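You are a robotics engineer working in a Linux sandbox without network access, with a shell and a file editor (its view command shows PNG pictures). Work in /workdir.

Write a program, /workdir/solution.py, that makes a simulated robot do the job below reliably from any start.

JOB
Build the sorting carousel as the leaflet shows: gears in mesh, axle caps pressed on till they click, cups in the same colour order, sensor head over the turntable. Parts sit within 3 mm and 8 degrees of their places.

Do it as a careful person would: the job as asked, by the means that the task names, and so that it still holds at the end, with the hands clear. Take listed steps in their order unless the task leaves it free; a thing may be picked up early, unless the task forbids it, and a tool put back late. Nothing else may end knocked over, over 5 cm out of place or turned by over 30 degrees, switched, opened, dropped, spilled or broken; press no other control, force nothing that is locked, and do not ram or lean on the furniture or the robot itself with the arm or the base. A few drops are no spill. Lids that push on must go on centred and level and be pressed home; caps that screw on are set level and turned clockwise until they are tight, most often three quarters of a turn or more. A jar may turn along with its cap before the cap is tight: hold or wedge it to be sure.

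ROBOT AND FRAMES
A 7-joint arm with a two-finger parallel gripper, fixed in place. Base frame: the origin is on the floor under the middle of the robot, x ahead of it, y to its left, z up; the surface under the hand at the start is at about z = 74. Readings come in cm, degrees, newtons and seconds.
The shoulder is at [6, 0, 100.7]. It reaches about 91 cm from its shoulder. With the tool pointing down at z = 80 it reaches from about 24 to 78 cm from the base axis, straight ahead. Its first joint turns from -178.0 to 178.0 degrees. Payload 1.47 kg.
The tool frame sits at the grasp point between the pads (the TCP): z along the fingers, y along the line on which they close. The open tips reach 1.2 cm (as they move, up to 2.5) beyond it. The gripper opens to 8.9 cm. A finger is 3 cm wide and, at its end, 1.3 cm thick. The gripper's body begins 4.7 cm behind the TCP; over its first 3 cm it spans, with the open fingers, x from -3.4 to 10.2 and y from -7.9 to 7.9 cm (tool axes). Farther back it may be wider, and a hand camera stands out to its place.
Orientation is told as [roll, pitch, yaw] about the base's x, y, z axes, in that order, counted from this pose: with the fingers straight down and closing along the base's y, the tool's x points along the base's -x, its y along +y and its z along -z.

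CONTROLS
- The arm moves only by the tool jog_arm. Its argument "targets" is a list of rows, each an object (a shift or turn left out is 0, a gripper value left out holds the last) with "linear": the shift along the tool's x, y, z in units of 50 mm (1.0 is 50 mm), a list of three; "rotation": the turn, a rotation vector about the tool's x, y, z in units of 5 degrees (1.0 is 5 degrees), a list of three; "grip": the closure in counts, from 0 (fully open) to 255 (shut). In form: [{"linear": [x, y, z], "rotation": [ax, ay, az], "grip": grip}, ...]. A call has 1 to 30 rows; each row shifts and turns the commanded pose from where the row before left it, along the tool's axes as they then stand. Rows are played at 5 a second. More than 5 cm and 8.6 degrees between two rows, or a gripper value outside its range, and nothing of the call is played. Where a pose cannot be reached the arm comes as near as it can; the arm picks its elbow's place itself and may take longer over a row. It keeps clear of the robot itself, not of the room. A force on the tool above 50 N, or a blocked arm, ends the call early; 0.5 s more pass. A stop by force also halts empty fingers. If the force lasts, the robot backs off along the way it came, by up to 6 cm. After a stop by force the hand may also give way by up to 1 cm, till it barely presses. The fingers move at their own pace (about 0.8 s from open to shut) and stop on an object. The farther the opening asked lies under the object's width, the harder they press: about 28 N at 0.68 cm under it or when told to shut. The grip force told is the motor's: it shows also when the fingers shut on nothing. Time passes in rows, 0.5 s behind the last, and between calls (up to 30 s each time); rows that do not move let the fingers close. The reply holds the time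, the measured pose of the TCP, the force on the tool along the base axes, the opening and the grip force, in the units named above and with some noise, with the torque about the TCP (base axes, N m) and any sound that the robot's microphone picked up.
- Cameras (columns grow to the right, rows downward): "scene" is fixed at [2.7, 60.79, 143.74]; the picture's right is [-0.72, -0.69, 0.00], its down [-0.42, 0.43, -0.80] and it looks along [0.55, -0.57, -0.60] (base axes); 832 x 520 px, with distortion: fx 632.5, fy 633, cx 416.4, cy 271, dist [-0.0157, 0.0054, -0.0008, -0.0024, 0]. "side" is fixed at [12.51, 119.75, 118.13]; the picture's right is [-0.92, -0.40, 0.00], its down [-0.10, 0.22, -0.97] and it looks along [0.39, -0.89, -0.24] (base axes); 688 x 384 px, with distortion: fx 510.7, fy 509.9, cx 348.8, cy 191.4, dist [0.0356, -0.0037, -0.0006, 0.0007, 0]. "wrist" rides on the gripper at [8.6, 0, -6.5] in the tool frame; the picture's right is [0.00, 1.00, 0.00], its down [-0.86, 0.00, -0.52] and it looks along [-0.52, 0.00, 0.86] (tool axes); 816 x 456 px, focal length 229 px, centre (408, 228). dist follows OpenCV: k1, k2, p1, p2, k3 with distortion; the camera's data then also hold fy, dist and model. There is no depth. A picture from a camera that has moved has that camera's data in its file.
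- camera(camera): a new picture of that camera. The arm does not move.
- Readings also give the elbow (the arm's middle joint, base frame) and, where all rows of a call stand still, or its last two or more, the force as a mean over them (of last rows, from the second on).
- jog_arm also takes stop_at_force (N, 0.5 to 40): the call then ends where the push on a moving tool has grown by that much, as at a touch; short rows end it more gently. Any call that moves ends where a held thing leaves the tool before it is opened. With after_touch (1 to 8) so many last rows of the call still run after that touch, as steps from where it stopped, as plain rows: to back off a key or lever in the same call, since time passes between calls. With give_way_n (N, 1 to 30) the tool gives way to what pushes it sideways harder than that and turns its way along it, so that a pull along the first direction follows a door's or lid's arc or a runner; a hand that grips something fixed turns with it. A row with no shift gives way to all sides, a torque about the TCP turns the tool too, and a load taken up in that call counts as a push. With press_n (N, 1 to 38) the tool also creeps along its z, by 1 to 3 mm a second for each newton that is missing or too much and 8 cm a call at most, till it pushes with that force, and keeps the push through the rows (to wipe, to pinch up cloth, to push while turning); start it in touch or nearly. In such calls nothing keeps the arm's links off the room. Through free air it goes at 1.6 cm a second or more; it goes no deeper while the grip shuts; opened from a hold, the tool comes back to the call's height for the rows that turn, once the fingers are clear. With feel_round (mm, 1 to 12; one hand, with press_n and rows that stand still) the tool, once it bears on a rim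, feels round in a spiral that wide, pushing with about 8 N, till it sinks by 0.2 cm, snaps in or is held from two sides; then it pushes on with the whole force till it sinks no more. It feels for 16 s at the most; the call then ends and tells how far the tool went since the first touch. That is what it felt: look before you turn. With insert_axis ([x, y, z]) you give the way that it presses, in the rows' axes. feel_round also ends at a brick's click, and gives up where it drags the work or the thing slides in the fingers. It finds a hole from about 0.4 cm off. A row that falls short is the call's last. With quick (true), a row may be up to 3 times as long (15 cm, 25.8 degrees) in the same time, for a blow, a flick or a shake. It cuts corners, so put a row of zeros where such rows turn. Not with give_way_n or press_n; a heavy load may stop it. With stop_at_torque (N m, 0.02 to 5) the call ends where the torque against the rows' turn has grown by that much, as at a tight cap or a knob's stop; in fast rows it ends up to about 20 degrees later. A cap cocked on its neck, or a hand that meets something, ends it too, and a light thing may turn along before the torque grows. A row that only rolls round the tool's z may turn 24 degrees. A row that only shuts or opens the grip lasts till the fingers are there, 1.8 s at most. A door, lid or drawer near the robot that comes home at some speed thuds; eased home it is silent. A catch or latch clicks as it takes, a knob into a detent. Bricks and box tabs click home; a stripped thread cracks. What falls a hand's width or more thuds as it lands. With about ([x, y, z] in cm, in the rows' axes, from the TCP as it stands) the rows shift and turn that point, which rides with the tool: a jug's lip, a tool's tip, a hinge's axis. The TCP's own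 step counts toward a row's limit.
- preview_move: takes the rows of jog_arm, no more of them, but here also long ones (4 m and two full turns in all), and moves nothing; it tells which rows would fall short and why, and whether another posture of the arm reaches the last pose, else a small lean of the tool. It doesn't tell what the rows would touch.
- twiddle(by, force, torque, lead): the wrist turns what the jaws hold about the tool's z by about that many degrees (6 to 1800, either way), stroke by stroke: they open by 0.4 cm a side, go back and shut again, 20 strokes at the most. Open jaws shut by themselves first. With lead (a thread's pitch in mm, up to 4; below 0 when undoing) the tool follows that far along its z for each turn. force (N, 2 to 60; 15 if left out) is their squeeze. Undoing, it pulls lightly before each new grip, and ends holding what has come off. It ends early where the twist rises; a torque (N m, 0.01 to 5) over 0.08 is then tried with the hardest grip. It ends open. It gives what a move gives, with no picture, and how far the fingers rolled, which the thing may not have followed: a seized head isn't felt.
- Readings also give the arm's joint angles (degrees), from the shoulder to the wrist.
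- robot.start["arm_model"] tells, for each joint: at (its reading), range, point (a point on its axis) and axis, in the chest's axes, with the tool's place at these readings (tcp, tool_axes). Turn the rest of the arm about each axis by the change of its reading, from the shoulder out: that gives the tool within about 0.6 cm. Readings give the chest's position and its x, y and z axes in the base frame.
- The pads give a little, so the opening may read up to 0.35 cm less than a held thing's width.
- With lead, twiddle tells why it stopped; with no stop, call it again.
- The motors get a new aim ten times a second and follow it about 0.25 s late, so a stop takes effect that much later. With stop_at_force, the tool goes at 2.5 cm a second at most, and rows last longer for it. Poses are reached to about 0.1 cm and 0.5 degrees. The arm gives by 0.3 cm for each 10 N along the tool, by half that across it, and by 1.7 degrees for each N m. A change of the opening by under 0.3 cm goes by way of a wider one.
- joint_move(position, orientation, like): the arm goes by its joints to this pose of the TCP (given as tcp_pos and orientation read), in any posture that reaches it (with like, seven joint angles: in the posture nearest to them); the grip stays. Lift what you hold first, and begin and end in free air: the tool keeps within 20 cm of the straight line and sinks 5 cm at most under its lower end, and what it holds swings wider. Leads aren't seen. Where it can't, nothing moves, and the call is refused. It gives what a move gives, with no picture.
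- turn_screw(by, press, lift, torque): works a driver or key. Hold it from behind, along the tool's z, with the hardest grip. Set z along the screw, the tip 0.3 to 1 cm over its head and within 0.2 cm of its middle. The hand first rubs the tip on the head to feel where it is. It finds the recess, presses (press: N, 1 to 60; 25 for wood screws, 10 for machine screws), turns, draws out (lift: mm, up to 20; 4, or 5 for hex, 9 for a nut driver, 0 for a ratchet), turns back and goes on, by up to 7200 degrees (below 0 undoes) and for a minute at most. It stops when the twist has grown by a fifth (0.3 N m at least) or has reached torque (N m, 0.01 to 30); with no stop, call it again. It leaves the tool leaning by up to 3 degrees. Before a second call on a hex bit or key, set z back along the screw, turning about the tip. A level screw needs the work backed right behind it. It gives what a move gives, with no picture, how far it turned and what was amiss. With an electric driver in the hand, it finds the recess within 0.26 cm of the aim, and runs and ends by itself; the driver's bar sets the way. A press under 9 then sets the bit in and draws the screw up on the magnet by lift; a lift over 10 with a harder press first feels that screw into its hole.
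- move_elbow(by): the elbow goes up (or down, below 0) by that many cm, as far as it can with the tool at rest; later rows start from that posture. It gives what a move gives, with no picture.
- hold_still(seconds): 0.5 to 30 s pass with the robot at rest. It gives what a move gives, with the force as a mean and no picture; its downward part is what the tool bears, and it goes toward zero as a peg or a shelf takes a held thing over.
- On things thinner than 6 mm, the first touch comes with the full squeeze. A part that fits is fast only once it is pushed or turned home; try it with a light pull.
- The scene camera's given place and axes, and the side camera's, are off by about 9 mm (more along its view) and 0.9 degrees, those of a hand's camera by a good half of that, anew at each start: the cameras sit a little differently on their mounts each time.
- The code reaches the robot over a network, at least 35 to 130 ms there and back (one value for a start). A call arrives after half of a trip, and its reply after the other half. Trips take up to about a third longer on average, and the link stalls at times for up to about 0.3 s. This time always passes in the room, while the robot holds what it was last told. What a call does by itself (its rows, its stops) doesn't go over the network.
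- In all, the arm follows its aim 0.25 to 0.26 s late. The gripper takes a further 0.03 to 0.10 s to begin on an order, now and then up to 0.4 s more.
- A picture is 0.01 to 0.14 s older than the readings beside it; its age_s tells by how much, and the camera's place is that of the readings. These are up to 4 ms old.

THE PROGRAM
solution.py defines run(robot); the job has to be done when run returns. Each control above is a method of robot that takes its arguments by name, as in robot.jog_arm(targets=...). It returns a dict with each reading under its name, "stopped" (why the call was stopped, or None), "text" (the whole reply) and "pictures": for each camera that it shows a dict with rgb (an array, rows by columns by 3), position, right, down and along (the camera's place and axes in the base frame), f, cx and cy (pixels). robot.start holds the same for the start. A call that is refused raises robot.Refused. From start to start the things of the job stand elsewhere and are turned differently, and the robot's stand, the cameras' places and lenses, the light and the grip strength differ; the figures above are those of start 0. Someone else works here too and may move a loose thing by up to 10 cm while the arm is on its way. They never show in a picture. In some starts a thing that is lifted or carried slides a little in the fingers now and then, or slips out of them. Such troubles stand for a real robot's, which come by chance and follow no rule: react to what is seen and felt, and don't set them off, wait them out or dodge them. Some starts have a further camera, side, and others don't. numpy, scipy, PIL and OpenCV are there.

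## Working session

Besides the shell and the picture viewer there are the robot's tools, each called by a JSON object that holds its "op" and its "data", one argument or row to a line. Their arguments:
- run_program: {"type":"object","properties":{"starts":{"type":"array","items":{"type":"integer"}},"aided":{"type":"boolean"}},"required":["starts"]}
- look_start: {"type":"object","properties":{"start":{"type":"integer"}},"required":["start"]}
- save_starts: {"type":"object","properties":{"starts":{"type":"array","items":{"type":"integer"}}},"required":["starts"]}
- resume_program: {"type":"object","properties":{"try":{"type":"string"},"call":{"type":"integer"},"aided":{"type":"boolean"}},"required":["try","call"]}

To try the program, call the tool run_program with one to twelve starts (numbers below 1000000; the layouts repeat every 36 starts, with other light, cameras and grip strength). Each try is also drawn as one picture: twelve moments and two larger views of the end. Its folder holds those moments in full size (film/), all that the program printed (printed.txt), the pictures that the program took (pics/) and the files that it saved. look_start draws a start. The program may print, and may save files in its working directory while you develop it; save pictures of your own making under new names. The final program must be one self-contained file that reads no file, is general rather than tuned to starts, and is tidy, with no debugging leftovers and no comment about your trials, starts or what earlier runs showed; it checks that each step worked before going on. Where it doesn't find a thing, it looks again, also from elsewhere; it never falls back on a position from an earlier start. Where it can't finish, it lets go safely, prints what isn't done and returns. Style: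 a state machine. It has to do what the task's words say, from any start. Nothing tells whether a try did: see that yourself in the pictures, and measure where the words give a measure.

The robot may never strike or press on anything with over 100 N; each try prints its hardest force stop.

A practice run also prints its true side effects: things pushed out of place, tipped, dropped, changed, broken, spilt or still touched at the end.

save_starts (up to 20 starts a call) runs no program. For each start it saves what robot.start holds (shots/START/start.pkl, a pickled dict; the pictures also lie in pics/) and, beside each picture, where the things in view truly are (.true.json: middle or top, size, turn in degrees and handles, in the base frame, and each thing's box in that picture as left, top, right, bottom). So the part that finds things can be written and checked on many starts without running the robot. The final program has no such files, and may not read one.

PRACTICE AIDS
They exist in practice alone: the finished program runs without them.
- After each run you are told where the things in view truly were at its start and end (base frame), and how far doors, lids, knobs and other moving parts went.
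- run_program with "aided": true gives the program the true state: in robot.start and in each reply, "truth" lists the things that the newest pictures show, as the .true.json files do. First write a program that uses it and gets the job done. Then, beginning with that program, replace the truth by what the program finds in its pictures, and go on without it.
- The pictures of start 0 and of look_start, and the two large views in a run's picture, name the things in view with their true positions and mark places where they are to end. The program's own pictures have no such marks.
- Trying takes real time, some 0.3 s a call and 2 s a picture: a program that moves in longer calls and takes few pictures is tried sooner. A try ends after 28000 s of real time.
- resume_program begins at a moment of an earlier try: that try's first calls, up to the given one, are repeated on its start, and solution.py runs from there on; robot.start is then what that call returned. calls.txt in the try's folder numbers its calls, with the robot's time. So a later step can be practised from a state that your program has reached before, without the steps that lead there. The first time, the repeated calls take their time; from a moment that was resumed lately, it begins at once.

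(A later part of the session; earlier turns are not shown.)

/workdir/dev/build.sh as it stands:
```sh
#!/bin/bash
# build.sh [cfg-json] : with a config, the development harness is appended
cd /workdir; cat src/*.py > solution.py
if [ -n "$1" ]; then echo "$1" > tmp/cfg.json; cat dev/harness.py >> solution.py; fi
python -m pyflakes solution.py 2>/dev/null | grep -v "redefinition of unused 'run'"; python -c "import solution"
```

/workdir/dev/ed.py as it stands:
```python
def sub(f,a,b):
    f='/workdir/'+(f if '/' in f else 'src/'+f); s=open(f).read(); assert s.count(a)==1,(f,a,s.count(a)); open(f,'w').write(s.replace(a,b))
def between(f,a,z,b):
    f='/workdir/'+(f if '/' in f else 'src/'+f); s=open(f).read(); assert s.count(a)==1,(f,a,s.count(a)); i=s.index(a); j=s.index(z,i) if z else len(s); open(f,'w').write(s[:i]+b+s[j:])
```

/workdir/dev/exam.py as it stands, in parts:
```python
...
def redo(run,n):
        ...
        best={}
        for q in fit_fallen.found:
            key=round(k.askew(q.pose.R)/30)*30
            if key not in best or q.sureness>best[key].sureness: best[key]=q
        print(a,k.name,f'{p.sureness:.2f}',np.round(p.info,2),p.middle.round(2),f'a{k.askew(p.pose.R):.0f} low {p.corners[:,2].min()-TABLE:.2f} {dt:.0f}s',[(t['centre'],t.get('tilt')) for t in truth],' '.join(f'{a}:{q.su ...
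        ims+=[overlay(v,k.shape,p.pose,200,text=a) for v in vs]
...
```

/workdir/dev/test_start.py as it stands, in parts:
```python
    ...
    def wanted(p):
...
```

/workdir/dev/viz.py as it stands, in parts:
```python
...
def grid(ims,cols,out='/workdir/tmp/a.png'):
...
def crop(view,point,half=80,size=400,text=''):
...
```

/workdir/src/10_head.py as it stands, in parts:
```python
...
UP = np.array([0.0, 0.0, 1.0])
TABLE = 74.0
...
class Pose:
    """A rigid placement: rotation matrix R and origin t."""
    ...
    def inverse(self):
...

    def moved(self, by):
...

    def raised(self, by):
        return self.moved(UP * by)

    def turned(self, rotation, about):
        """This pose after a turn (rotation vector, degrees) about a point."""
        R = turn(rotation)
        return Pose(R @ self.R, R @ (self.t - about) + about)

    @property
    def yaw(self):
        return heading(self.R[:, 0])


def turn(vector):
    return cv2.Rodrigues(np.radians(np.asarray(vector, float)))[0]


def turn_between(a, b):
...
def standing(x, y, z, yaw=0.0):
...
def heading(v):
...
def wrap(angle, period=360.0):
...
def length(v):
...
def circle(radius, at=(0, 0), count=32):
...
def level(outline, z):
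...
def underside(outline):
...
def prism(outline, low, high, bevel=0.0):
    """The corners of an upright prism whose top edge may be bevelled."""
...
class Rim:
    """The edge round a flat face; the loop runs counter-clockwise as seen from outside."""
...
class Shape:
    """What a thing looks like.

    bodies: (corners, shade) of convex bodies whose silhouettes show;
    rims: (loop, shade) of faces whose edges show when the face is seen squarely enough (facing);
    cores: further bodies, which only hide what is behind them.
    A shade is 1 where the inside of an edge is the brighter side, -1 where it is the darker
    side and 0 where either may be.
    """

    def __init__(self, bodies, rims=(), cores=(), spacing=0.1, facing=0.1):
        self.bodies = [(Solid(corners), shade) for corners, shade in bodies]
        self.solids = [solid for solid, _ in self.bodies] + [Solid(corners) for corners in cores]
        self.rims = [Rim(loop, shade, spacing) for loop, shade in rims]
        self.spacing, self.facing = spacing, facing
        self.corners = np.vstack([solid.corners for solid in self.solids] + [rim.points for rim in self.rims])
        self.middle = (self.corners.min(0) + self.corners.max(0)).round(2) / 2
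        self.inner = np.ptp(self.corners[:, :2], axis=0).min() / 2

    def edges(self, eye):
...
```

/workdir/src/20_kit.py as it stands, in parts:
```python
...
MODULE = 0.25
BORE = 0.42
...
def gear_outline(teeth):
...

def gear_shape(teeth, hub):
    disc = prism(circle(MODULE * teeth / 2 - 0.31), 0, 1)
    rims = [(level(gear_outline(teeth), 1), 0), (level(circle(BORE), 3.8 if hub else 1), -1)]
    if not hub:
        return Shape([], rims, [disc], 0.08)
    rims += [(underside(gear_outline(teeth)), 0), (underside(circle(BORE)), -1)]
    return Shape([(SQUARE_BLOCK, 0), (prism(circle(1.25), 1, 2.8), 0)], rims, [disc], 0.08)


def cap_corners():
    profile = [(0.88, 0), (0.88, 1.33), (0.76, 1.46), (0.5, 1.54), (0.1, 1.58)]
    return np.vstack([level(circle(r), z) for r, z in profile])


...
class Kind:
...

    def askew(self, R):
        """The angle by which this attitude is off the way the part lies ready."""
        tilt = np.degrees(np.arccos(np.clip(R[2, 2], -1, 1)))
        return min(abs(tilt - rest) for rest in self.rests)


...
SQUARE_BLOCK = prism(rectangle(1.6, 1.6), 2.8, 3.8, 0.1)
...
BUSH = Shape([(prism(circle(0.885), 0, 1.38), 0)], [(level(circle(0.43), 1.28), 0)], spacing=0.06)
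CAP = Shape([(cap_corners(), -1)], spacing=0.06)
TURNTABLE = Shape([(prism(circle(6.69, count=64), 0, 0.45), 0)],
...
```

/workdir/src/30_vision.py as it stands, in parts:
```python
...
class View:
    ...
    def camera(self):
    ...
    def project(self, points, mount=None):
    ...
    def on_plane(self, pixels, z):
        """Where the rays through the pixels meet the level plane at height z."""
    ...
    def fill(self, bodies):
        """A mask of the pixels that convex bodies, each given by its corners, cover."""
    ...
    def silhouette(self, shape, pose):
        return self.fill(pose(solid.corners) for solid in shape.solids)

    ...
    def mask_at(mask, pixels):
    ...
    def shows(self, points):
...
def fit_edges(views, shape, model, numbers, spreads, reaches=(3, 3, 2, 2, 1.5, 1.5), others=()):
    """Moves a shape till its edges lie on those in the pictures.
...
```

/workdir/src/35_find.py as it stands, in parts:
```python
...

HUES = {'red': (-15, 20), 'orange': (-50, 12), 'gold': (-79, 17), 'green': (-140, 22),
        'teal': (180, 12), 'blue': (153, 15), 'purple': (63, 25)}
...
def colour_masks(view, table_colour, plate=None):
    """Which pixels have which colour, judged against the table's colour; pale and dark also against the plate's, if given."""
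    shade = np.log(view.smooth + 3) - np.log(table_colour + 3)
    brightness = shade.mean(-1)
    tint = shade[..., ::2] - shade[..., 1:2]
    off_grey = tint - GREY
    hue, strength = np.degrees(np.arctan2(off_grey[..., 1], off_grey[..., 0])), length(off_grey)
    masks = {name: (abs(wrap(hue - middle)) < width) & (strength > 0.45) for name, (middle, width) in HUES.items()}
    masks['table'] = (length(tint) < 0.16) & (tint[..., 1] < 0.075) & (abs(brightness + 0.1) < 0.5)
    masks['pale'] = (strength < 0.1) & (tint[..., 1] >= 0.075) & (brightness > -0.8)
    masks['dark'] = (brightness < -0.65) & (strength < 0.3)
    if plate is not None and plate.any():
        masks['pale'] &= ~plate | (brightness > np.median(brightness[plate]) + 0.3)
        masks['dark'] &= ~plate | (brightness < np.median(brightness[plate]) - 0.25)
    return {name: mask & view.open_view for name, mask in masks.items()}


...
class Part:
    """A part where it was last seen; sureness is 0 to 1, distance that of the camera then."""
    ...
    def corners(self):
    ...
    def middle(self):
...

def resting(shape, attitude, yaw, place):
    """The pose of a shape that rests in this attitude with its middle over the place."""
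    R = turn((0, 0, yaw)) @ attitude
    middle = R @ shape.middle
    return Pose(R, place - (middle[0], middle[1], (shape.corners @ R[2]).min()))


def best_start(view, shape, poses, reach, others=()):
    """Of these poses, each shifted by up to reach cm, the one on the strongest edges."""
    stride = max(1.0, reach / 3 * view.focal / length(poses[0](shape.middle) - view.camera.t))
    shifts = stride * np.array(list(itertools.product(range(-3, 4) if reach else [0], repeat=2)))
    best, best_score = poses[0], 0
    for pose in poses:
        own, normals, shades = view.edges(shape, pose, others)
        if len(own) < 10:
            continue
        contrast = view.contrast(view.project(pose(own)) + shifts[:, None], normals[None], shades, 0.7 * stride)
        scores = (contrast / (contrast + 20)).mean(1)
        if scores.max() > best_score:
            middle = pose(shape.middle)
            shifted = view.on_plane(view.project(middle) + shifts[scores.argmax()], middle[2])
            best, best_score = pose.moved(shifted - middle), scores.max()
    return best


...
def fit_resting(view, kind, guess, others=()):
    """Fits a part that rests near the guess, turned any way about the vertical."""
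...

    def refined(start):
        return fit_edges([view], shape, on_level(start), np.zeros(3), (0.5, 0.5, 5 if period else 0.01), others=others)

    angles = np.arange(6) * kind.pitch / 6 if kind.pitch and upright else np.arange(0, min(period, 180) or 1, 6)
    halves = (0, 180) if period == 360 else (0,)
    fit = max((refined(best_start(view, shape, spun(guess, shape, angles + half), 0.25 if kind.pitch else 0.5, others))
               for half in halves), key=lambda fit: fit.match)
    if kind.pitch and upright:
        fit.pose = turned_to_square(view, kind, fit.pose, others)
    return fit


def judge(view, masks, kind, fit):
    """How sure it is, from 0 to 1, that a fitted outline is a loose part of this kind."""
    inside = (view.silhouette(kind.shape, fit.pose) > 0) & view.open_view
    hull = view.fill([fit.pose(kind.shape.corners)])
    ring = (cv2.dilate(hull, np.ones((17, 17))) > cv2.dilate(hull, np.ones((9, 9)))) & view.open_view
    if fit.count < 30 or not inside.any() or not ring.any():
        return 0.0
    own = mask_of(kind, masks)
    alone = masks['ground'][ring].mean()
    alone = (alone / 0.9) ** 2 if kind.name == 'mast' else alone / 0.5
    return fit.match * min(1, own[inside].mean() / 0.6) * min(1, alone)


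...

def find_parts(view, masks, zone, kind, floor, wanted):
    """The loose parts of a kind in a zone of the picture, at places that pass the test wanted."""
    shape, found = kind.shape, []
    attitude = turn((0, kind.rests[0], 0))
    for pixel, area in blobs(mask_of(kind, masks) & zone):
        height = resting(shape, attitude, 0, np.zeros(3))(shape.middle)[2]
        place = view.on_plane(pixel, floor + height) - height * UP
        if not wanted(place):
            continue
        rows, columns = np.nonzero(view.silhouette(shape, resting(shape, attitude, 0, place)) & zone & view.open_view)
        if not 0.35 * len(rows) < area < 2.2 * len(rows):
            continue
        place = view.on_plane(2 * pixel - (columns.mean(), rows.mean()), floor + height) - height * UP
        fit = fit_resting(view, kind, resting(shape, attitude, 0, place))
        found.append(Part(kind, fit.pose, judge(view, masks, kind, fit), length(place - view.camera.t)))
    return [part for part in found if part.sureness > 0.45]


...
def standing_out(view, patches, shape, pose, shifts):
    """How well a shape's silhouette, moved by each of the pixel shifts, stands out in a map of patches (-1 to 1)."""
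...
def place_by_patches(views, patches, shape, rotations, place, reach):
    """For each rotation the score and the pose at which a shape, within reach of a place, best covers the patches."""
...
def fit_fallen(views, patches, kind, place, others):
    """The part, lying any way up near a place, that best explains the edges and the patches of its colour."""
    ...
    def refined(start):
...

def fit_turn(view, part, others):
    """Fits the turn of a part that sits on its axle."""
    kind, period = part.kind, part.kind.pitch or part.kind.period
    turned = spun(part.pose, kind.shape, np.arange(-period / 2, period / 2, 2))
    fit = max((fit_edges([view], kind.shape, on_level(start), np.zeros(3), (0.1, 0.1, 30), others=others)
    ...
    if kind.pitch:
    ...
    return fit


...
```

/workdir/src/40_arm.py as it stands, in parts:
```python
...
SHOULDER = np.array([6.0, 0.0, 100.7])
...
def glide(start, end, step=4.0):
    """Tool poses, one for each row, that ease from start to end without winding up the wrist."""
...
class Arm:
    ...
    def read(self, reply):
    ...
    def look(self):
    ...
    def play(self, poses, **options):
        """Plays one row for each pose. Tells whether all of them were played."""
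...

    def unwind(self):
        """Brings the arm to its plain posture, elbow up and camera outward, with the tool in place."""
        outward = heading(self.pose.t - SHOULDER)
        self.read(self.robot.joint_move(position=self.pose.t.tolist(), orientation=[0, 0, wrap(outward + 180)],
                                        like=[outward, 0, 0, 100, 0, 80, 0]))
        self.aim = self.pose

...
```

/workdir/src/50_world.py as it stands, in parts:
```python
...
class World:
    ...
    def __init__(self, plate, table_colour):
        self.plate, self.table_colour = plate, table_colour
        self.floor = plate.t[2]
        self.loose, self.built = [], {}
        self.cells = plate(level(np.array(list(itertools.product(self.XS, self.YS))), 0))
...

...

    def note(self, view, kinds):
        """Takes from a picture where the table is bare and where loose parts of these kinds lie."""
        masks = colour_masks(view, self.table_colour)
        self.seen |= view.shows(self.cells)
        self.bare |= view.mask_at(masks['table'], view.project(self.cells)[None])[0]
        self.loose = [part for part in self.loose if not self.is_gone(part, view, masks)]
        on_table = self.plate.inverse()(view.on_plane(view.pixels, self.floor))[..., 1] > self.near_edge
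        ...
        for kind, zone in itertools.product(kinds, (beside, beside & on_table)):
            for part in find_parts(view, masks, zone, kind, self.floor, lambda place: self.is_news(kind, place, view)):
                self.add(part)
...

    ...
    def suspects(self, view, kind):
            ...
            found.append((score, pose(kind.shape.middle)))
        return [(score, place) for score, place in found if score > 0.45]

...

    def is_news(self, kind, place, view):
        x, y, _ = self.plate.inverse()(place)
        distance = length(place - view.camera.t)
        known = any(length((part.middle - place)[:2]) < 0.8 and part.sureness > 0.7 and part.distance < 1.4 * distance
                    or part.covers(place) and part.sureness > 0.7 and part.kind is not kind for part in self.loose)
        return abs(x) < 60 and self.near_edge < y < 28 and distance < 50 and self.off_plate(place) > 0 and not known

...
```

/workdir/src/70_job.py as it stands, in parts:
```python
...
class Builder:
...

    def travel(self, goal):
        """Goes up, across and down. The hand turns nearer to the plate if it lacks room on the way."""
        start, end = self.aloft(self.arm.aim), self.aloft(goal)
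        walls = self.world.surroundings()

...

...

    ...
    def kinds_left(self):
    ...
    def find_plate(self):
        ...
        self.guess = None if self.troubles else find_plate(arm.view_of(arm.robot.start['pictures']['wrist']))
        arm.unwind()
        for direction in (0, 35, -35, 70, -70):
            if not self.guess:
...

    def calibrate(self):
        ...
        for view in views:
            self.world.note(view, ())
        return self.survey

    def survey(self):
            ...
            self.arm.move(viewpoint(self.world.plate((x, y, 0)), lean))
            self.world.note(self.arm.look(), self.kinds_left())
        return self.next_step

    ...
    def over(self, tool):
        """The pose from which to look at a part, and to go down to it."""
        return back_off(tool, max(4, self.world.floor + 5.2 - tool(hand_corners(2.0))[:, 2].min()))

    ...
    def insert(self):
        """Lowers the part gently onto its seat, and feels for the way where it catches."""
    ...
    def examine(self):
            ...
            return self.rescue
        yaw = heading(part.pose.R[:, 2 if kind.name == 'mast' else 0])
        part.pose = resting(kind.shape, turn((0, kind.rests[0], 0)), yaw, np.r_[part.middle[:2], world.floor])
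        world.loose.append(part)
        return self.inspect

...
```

```bash
cd /workdir && python - <<'E'
import sys; sys.path.insert(0,'dev')
from ed import *
between('35_find.py','HUES = {','GREY =','''# For each colour: its hue, how far the hue may stray, and the least strength.
HUES = {'red': (-13, 24, 0.42), 'orange': (-44, 20, 0.45), 'gold': (-79, 18, 0.45), 'green': (-140, 25, 0.33),
        'teal': (179, 20, 0.3), 'blue': (145, 26, 0.28), 'purple': (63, 35, 0.25)}
''')
sub('35_find.py','''(strength > 0.45) for name, (middle, width) in HUES.items()}''','''(strength > least) for name, (middle, width, least) in HUES.items()}''')
sub('35_find.py','min(1, own[inside].mean() / 0.6) *','min(1, own[inside].mean() / 0.6) ** 0.6 *')
E
dev/build.sh '{}'; python - <<'E'
import sys; sys.path.insert(0,'/workdir/dev')
from exam import *
ims=[]
for n in (570,590,752,782,801,820):
    b,vs,p,truth,dt=redo('016_start8',n); k=p.kind
    print(n,' '.join(f'{k.askew(q.pose.R):.0f}/{heading(q.pose.R[:,2]):.0f}:{q.info[0]:.2f},{q.info[2]:.2f}' for q in sorted(fit_fallen.found,key=lambda q:-q.sureness)[:9]))
    for v in vs:
        c=crop(v,p.middle,20,200,f'{n} a{k.askew(p.pose.R):.0f}'); c=(255*(c/255.)**.6).astype(np.uint8); ims.append(c)
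grid(ims,6)
E
```

```text
570 89/148:1.00,0.79 89/148:1.00,0.79 88/148:0.99,0.78 90/-32:0.94,0.81 89/-32:0.93,0.81 89/-31:0.93,0.81 70/146:0.80,0.77 70/144:0.79,0.77 64/146:0.78,0.77
590 0/-73:0.99,0.75 1/-123:0.99,0.74 0/-87:0.99,0.75 179/51:0.99,0.74 179/67:0.99,0.74 180/81:0.99,0.74 179/105:0.99,0.74 54/-21:0.66,0.71 134/-90:0.64,0.72
752 1/41:1.00,0.78 1/81:1.00,0.78 1/59:1.00,0.78 179/-100:1.00,0.78 179/-99:1.00,0.77 179/-145:1.00,0.78 24/108:0.72,0.71 48/141:0.64,0.75 48/138:0.64,0.75
782 179/-41:1.00,0.83 180/-108:1.00,0.82 179/-102:1.00,0.82 180/-161:1.00,0.82 0/20:1.00,0.82 1/78:1.00,0.82 0/94:1.00,0.82 28/122:0.63,0.73 55/25:0.63,0.76
801 87/8:0.99,0.76 87/7:0.99,0.76 95/-172:0.96,0.75 95/-172:0.95,0.75 49/-157:0.73,0.70 122/-82:0.72,0.72 60/-2:0.69,0.77 60/-2:0.68,0.77 98/95:0.68,0.73
820 1/-179:0.98,0.76 179/-37:0.98,0.76 179/-25:0.98,0.76 179/-26:0.98,0.76 1/155:0.97,0.76 1/163:0.97,0.76 172/-22:0.81,0.77 169/-25:0.75,0.75 15/157:0.70,0.75
```

View /workdir/tmp/a.png

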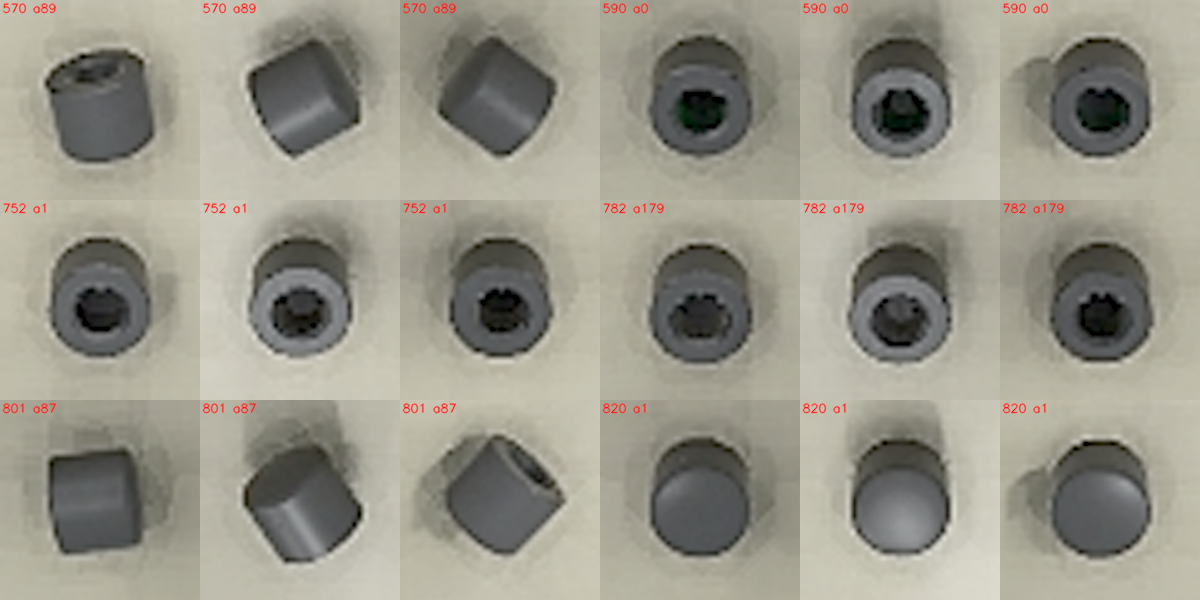

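```bash
cd /workdir && python - <<'E'
import sys; sys.path.insert(0,'dev')
from ed import *
sub('20_kit.py','CAP = Shape([(cap_corners(), -1)], spacing=0.06)','CAP = Shape([(cap_corners(), -1)], [(underside(circle(0.47)), -1)], spacing=0.06, facing=0.2)')
# fringe of teeth in silhouettes
sub('10_head.py','''    cores: further bodies, which only hide what is behind them.
''','''    cores: further bodies, which only hide what is behind them;
    fringes: bodies that only count toward the silhouette, such as a ring of teeth.
''')
sub('10_head.py','cores=(), spacing=0.1, facing=0.1):','cores=(), spacing=0.1, facing=0.1, fringes=()):')
sub('10_head.py','''        self.rims = [Rim(''','''        self.hulls = [solid.corners for solid in self.solids] + list(fringes)
        self.rims = [Rim(''')
sub('10_head.py','''        self.inner = np.ptp(self.corners[:, :2], axis=0).min() / 2
''','')
sub('30_vision.py','self.fill(pose(solid.corners) for solid in shape.solids)','self.fill(pose(corners) for corners in shape.hulls)')
between('20_kit.py','def gear_shape','def cap_corners','''def gear_shape(teeth, hub):
    disc, fringe = (prism(circle(MODULE * teeth / 2 + more), 0, 1) for more in (-0.31, 0.05))
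    bodies = [(SQUARE_BLOCK, 0), (prism(circle(1.25), 1, 2.8), 0)] if hub else []
    rims = [(level(gear_outline(teeth), 1), 0), (level(circle(BORE), 3.8 if hub else 1), -1),
            (underside(gear_outline(teeth)), 0), (underside(circle(BORE)), -1)]
    return Shape(bodies, rims, [disc], 0.08, fringes=[fringe])


''')
between('35_find.py','    def refined(start):\n        def model(n):\n            return (start @','def fit_turn','''    def refined(start):
        def model(n):
            return (start @ standing(0, 0, 0, n[6])).turned(n[3:6], start(shape.middle)).moved(n[:3]), None

        fit = fit_edges(views, shape, model, np.zeros(7), (0.5, 0.5, 0.5, 10, 10, 10, 10), (3, 3, 3, 2, 2, 1.5, 1.5), others)
        colour = np.mean([standing_out(view, patch, shape, fit.pose, still) for view, patch in zip(views, patches)])
        part = Part(kind, fit.pose, fit.match * np.clip(colour / 0.7, 0, 1), length(place - views[0].camera.t))
        part.info = (fit.match, fit.count, colour)
        return part.sureness * np.sqrt(fit.count), part

    spins = np.arange(3) * kind.pitch / 3 if kind.pitch else [0]
    starts = [pose @ standing(0, 0, 0, spin) for band in bands
              for _, pose in place_by_patches(views, patches, shape, band, place, 0.8)[:2] for spin in spins]
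    starts += [fit_resting(view, kind, kind.ready(place), others).pose for view in views]
    found = [refined(start) for start in starts]
    fit_fallen.found = found
    return max(found, key=first)[1]


''')
sub('35_find.py','''    shape, found = kind.shape, []
    attitude = turn((0, kind.rests[0], 0))
''','''    shape, found = kind.shape, []
    height = kind.ready(UP)(shape.middle)[2]
''')
between('35_find.py','        height = resting(shape, attitude','        found.append(Part(kind','''        place = view.on_plane(pixel, height)
        if not wanted(place):
            continue
        rows, columns = np.nonzero(view.silhouette(shape, kind.ready(place)) & zone & view.open_view)
        if not 0.35 * len(rows) < area < 2.2 * len(rows):
            continue
        place = view.on_plane(2 * pixel - (columns.mean(), rows.mean()), height)
        fit = fit_resting(view, kind, kind.ready(place))
''')
sub('35_find.py','def find_parts(view, masks, zone, kind, floor, wanted):','def find_parts(view, masks, zone, kind, wanted):')
sub('50_world.py','find_parts(view, masks, zone, kind, self.floor, lambda','find_parts(view, masks, zone, kind, lambda')
between('35_find.py','def resting(shape','def best_start','')
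sub('20_kit.py','''    def askew(self, R):''','''    def ready(self, place, yaw=0.0):
        """The pose of the part as it lies ready on the table, with its middle over a place."""
        R = turn((0, 0, yaw)) @ turn((0, self.rests[0], 0))
        return Pose(R, (*(place - R @ self.shape.middle)[:2], TABLE - (self.shape.corners @ R[2]).min()))

    def askew(self, R):''')
sub('70_job.py','''        yaw = heading(part.pose.R[:, 2 if kind.name == 'mast' else 0])
        part.pose = resting(kind.shape, turn((0, kind.rests[0], 0)), yaw, np.r_[part.middle[:2], world.floor])
''','''        part.pose = kind.ready(part.middle, heading(part.pose.R[:, 2 if kind.name == 'mast' else 0]))
''')
# the table is always at TABLE
for f in ('50_world.py','70_job.py'):
    s=open('src/'+f).read().replace("        self.floor = plate.t[2]\n",'').replace('self.world.floor','TABLE').replace('world.floor','TABLE').replace('self.floor','TABLE'); open('src/'+f,'w').write(s)
# bare map only from near, once the survey is done
sub('50_world.py','''    def note(self, view, kinds):
        """Takes from a picture where the table is bare and where loose parts of these kinds lie."""
        masks = colour_masks(view, self.table_colour)
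        self.seen |= view.shows(self.cells)
        self.bare |= view.mask_at(masks['table'], view.project(self.cells)[None])[0]
''','''    def note(self, view, kinds, reach=25):
        """Takes from a picture where loose parts of these kinds lie, and where, within reach, the table is bare."""
        masks, near = colour_masks(view, self.table_colour), length(self.cells - view.camera.t) < reach
        self.seen |= near & view.shows(self.cells)
        self.bare |= near & view.mask_at(masks['table'], view.project(self.cells)[None])[0]
''')
sub('70_job.py','self.world.note(view, ())','self.world.note(view, (), np.inf)')
sub('70_job.py','''            self.world.note(self.arm.look(), self.kinds_left())
        return self.next_step''','''            self.world.note(self.arm.look(), self.kinds_left(), np.inf)
        return self.next_step''')
sub('50_world.py','''    def is_news(self, kind, place, view):
        x, y, _ = self.plate.inverse()(place)
''','''    def in_work_area(self, place):
        x, y, _ = self.plate.inverse()(place)
        return abs(x) < 55 and self.near_edge - 0.5 < y < 28

    def is_news(self, kind, place, view):
''')
sub('50_world.py','return abs(x) < 60 and self.near_edge < y < 28 and distance < 50','return self.in_work_area(place) and distance < 50')
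sub('50_world.py','if score > 0.45]','if score > 0.53 and self.in_work_area(place)]')
# posture
sub('40_arm.py','''    def unwind(self):
        """Brings the arm to its plain posture, elbow up and camera outward, with the tool in place."""
        outward = heading(self.pose.t - SHOULDER)
        self.read(self.robot.joint_move(position=self.pose.t.tolist(), orientation=[0, 0, wrap(outward + 180)],
''','''    @property
    def contorted(self):
        return abs(self.joints[2]) > 110 or abs(self.joints[4]) > 135 or self.joints[5] < 0

    def unwind(self, position):
        """Brings the arm to its plain posture, elbow up and camera outward, with the tool at a position."""
        outward = heading(position - SHOULDER)
        self.read(self.robot.joint_move(position=position.tolist(), orientation=[0, 0, wrap(outward + 180)],
''')
sub('70_job.py','        arm.unwind()\n','        arm.unwind(arm.pose.t)\n')
sub('70_job.py','''    def travel(self, goal):
        """Goes up, across and down. The hand turns nearer to the plate if it lacks room on the way."""
''','''    def regain_posture(self):
        """Takes a contorted arm high over the table's near edge, and unwinds it there."""
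        arm, home = self.arm, self.world.plate((0, self.world.near_edge + 8, 30))
        for position in (np.r_[arm.aim.t[:2], home[2]], home):
            arm.play(glide(arm.aim, Pose(arm.aim.R, position), 3))
        arm.unwind(home)

    def travel(self, goal):
        """Goes up, across and down. The hand turns nearer to the plate if it lacks room on the way."""
        if self.arm.contorted:
            self.regain_posture()
''')
sub('dev/exam.py','for q in fit_fallen.found:','for ev,q in fit_fallen.found:')
sub('dev/exam.py','''            if key not in best or q.sureness>best[key].sureness: best[key]=q''','''            best[key]=max(best.get(key,0),ev)''')
sub('dev/exam.py','''f'{a}:{q.sureness:.2f}' for a,q''','''f'{a}:{q:.1f}' for a,q''')
sub('dev/exam.py','''f'a{k.askew(p.pose.R):.0f} low''','''f'a{k.askew(p.pose.R):.0f}/{heading(p.pose.R[:,2]):.0f} low''')
E
dev/build.sh '{}'; python dev/exam.py 016_8:{180,262,570,590,752,782,801,820,125,146,860}
```

```text
016_8:180 large gear 0.89 [   0.89 2611.      0.89] [50.21 28.08 75.91] a0/-31 low -0.00 33s [([50.2, 28.1, 75.9], 0)] 0:45.5 30:17.2 60:6.4 90:6.3 120:9.1 150:8.8 180:5.5
016_8:262 medium gear 0.97 [   0.97 1224.      0.87] [ 45.21 -43.75  74.55] a0/55 low 0.04 13s [([45.2, -43.7, 74.5], 0)] 0:33.9 30:18.1 60:11.1 90:6.9
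016_8:570 cap 0.91 [  0.91 464.     0.79] [43.61 20.06 74.87] a89/148 low -0.03 10s [] 0:13.7 30:15.1 60:16.2 90:19.5 120:13.3 150:10.1 180:9.4
016_8:590 cap 0.93 [  0.93 555.     0.75] [ 66.51 -23.41  74.73] a179/14 low -0.07 9s [] 0:20.0 30:13.0 60:13.3 90:13.0 120:11.7 180:22.0
016_8:752 cap 0.94 [  0.94 555.     0.78] [46.03 18.7  74.74] a178/-61 low -0.05 8s [] 0:20.2 30:12.7 60:12.9 90:12.3 120:11.4 180:22.2
016_8:782 cap 0.95 [  0.95 555.     0.82] [45.99 18.51 74.77] a179/-63 low -0.02 10s [] 0:20.1 30:12.9 60:12.6 90:12.7 120:11.7 150:14.0 180:22.5
016_8:801 cap 0.93 [  0.93 461.     0.75] [ 66.65 -23.67  74.92] a88/8 low 0.01 10s [] 0:12.3 30:13.1 60:14.4 90:20.1 120:14.0 150:11.4 180:9.1
016_8:820 cap 0.98 [  0.98 408.     0.77] [ 66.36 -23.48  74.8 ] a0/131 low 0.00 9s [] 0:19.8 30:13.7 60:13.6 90:12.6 120:12.1 180:17.7
016_8:125 bush 0.92 [  0.92 502.     0.83] [59.23 15.37 74.86] a90/87 low -0.03 6s [([59.2, 15.4, 74.9], 90)] 0:12.7 30:12.5 60:15.5 90:20.6
016_8:146 bush 0.93 [  0.93 546.     0.73] [57.82 21.78 74.69] a1/127 low -0.01 6s [([57.8, 21.8, 74.7], 0)] 0:21.7 30:14.1 60:13.9 90:13.6
016_8:860 turntable 0.85 [   0.85 2470.      0.89] [ 63.22 -21.69  75.47] a0/-40 low -0.04 26s [([63.2, -21.7, 75.5], 0)] 0:42.1 30:7.0 60:3.5 90:3.5 120:3.4 150:7.4 180:5.6
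```

```bash
cd /workdir; ls; ls src dev tmp | head -100; wc -l src/*.py; cat dev/build.sh; cat dev/harness.py; cat tmp/drop.py
```

```text
dev
pics
runs
shots
solution.py
src
start0
tmp
dev:
__pycache__
ba.py
base.py
bright.py
build.sh
cam.py
colstat.py
costs.py
ed.py
exam.py
exp_motion.py
geo_cap.py
geo_parts.py
geo_plate.py
geofit.py
harness.py
hues.py
inhand.py
lg.sh
maps.py
mont.py
plan_all.py
prof.py
slides.py
sq.py
sum.sh
surv.py
sweep.py
test_start.py
viz.py

src:
10_head.py
20_kit.py
30_vision.py
35_find.py
40_arm.py
50_world.py
60_plan.py
70_job.py

tmp:
a.png
b.png
c.png
cfg.json
drop.py
l0.png
l1.png
l2.png
l3.png
l4.png
o1.txt
p
p1.txt
p2.txt
p_cap.py
plate.pkl
prof.py
src_014
src_015
src_016
t1.py
t10.py
t11.py
t12.py
t2.py
t3.py
t4.py
t5.py
t6.py
t7.py
t8.py
t9.py
x0.npy
  206 src/10_head.py
  119 src/20_kit.py
  166 src/30_vision.py
  311 src/35_find.py
  211 src/40_arm.py
  158 src/50_world.py
  223 src/60_plan.py
  457 src/70_job.py
 1851 total
#!/bin/bash
# build.sh [cfg-json] : with a config, the development harness is appended
cd /workdir; cat src/*.py > solution.py
if [ -n "$1" ]; then echo "$1" > tmp/cfg.json; cat dev/harness.py >> solution.py; fi
python -m pyflakes solution.py 2>/dev/null | grep -v "redefinition of unused 'run'"; python -c "import solution"


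# ================= development harness =================
import glob as _glob, json as _json, os as _os, pickle as _pickle, time as _time, traceback as _tb
np.set_printoptions(suppress=True, linewidth=200, precision=2)
_cfg = _json.load(open('/workdir/tmp/cfg.json'))
_logf = open('log.txt', 'w') if '/runs/' in _os.getcwd() else None


def _log(*a):
    print(*a, file=_logf, flush=True)


class _Spy:
    def __init__(self, robot, n=0):
        self.r, self.start, self.Refused, self.n, self.last = robot, robot.start, robot.Refused, n, robot.start
        self.b = None

    def __getattr__(self, name):
        def call(**k):
            t = _time.time()
            r = getattr(self.r, name)(**k)
            self.n += 1
            if name == 'camera':
                pic = r['pictures'][k['camera']]
                a = self.b.arm
                v = a.view_of(pic)
                _pickle.dump(dict(pic=pic, tool=(v.tool.R, v.tool.t), opening=a.opening, mount=(a.mount.R, a.mount.t), truth=r.get('truth')), open(f'v{self.n:03d}.pkl', 'wb'))
                _log(f'    #{self.n} camera off', v.tool.t - a.pose.t, f'{_time.time() - t:.1f}s')
            else:
                self.last = r
                extra = [l for l in r['text'].split('\n') if l.split(':')[0] not in ('time_s', 'tcp_pos', 'orientation', 'contact_force', 'wrist_torque', 'opening', 'finger_force', 'joint angles', 'elbow', 'chest position', 'chest axes', "joints allow a turn about the tool's z of")]
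                opts = {a: b for a, b in k.items() if a not in ('targets', 'insert_axis', 'like', 'position')}
                _log(f'    #{self.n} {name[:4]}', len(k.get('targets', ())), opts or '', 't', r['time_s'], r['tcp_pos'], 'err', np.array(r['tcp_pos']) - self.b.arm.aim.t, 'F', r['contact_force'], 'o', r['opening'], 'j37', r['joint angles'][2], r['joint angles'][6], f'{_time.time() - t:.1f}s', ' | '.join(extra))
            return r
        return call


def _dump(b, state, spy):
    robot, b.arm.robot = b.arm.robot, None
    step, b.step = b.step, b.step and b.step.name

    class P(_pickle.Pickler):
        def persistent_id(self, o):
            if isinstance(o, Kind):
                return ('kind', o.name)
            if isinstance(o, (Pose, Part, Grasp, World, Arm, Fit)):
                return ('obj', type(o).__name__, id(o), o.__dict__)
    with open(f's{spy.n:03d}.pkl', 'wb') as f:
        P(f).dump((b.__dict__, state, spy.n))
    b.arm.robot, b.step = robot, step


def _load(path, robot):
    objs = {}

    class U(_pickle.Unpickler):
        def persistent_load(self, p):
            if p[0] == 'kind':
                return KINDS[p[1]]
            if p[2] not in objs:
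                objs[p[2]] = globals()[p[1]].__new__(globals()[p[1]])
                objs[p[2]].__dict__.update(p[3])
            return objs[p[2]]
    d, state, n = U(open(path, 'rb')).load()
    b = Builder.__new__(Builder)
    b.__dict__.update(d)
    b.step = next((s for s in STEPS if s.name == b.step), None)
    b.arm.robot = robot
    return b, state, n


def _rel(a, c, b):
    m = b.step.kind.shape.middle
    return np.r_[(c.pose(m) - a.pose(m)) @ b.arm.pose.R, turn_between(a.pose.R, c.pose.R) @ b.arm.pose.R[:, 1]]


def _report(b, name):
    try:
        w = b.world
        if name == 'calibrate':
            return f'match {b.calibration[0].match:.2f} {b.calibration[0].numbers} plate {w.plate.t} {w.plate.yaw:.2f}'
        if name == 'survey':
            return '; '.join(f'{p.kind.name} {p.middle[:2].round(1)} {p.sureness:.2f}' for p in w.loose)
        if name == 'approach':
            t = b.part.pose @ b.grasp.tool
            return f'{b.part.middle} yaw {b.part.pose.yaw:.1f} sure {b.part.sureness:.2f} cost {b.cost:.2f} lean {np.degrees(np.arccos(-t.R[2, 2] * .99999)):.0f} twist {twist_of(t):.0f}'
        if name == 'carry':
            return f'cost {b.cost:.2f} drop {b.drop} twist {twist_of(b.seat @ b.grasp.tool):.0f} still {b.in_hand[0].match:.2f} n={b.in_hand[0].count} {b.in_hand[0].numbers} slid {b.in_hand[1].match:.2f} {_rel(*b.in_hand, b)}'
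        if name == 'examine':
            p = b.examination
            return f'sure {p.sureness:.2f} {np.round(p.info, 2)} at {p.middle} askew {p.kind.askew(p.pose.R):.0f} low {p.corners[:, 2].min() - TABLE:.2f}'
        if name == 'rescue':
            t = b.part.pose @ b.grasp.tool
            c, lean, h = setting(b.part.kind, b.grasp)
            return f'cost {b.cost:.2f} lean {np.degrees(np.arctan2(t.R[2, 0], -t.R[2, 2])):.0f} slant {t.R[2, 1]:.2f} twist {twist_of(t):.0f} put {c:.1f} lean {lean} askew {b.part.kind.askew(leaning(0, lean) @ b.grasp.tool.R.T):.0f}'
        if name == 'scan':
            return ' '.join(f'{s:.2f}{p.round(1)}' for s, p in sorted(b.suspects, key=first, reverse=True)[:4])
        if name == 'insert':
            return f'gap {b.gap():.2f}'
        if name == 'check':
            return f'match {[round(f.match, 2) for c in b.checked for f in c]} n={b.checked[-1][0].count} {b.checked[-1][0].numbers}'
        if name == 'finish':
            return '; '.join(f'{k} {f.match:.2f}/{f.count}' for k, f in b.final.items())
        if name == 'inspect' and b.step.mates:
            return 'match ' + ','.join(f'{m:.2f}/{a:.1f}' for m, a in b.turn_fits)
        if name == 'snap':
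            return f'gap {b.gap():.2f}'
    except Exception as e:
        return repr(e)
    return ''


if _cfg.get('patch'):
    exec(open('/workdir/tmp/' + _cfg['patch']).read())


def run(robot):
    spy = _Spy(robot)
    only = _cfg.get('only', {}).get(_os.getcwd().split('start')[-1])
    if only:
        STEPS[:] = [s for s in STEPS if any(s.name.startswith(o) for o in only)]
    _log('began', _time.ctime())
    if robot.start.get('time_s') != 0:
        b, name, spy.n = _load(_cfg['resume'], spy)
        name = _cfg.get('state') or name
    else:
        b, name = Builder(spy), 'find_plate'
    spy.b = b
    t0 = _time.time()
    try:
        while name:
            if name == 'choose' and b.step.name == _cfg.get('stop'):
                break
            t = _time.process_time()
            nxt = b.advance(getattr(b, name)) if hasattr(b, 'advance') else getattr(b, name)()
            _log(f'{name} [{b.step and b.step.name}] ->{spy.n} cpu {_time.process_time() - t:.1f}', _report(b, name))
            name = nxt and nxt.__name__
            if getattr(b, 'trouble', None):
                _log('TROUBLE', b.trouble)
                b.trouble = None
            _dump(b, name, spy)
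    except Exception:
        _log(_tb.format_exc())
        print(_tb.format_exc()[-600:])
    try:
        r = robot.camera(camera='scene')
        if r.get('truth'):
            _pickle.dump(r['truth'], open('end_truth.pkl', 'wb'))
    except Exception:
        pass
    print('real', round(_time.time() - t0), 'calls', spy.n)
_rng = np.random.default_rng(int(_os.getcwd().split('start')[-1]) + _cfg.get('seed', 0)) if _logf else None
_carry, _give_up, _dropped = Builder.carry, Builder.give_up, set()
def carry(self):
    if self.step.name in _dropped or not any(self.step.name.startswith(d) for d in _cfg['drop']):
        return _carry(self)
    _dropped.add(self.step.name)
    w, arm = self.world, self.arm
    if _rng.random() < _cfg.get('on_plate', .25):
        spot = w.plate((_rng.uniform(-12, 12), _rng.uniform(-7, 3), 0))
    else:
        spots, room = w.free_spots()
        ok = (room > 3) & (w.plate.inverse()(spots)[:, 1] > -17) & (abs(w.plate.inverse()(spots)[:, 0]) < 35)
        spot = spots[_rng.choice(np.nonzero(ok)[0])] if ok.any() else spots[room.argmax()]
    now = np.degrees(np.arctan2(arm.aim.R[2, 0], -arm.aim.R[2, 2]))
    lean = now + _rng.choice([-1, 1]) * _rng.uniform(*_cfg.get('tilt', (25, 65)))
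    lean = np.clip(lean, -40, 70)
    side = heading(spot - SHOULDER) + _rng.uniform(-40, 40) + (0 if lean > 0 else _rng.choice([-100, 100]))
    tool = self.aloft(Pose(leaning(side, lean), spot + 5 * UP))
    if strain(tool) > 1:
        tool = self.aloft(Pose(leaning(heading(spot - SHOULDER), abs(lean)), spot + 5 * UP))
    self.travel(tool)
    arm.set_opening(WIDEST)
    _log('DROP', self.step.name, spot, lean - now)
    raise Trouble('dropped')
def give_up(self):
    _log('SKIP', self.step.name)
    try:
        self.let_go()
    except Trouble:
        pass
    self.world.built[self.step.name] = Part(self.step.kind, self.step.seats(self.world)[0])
    return self.next_step
Builder.carry, Builder.give_up = carry, give_up
TROUBLES_PER_STEP = 6
```

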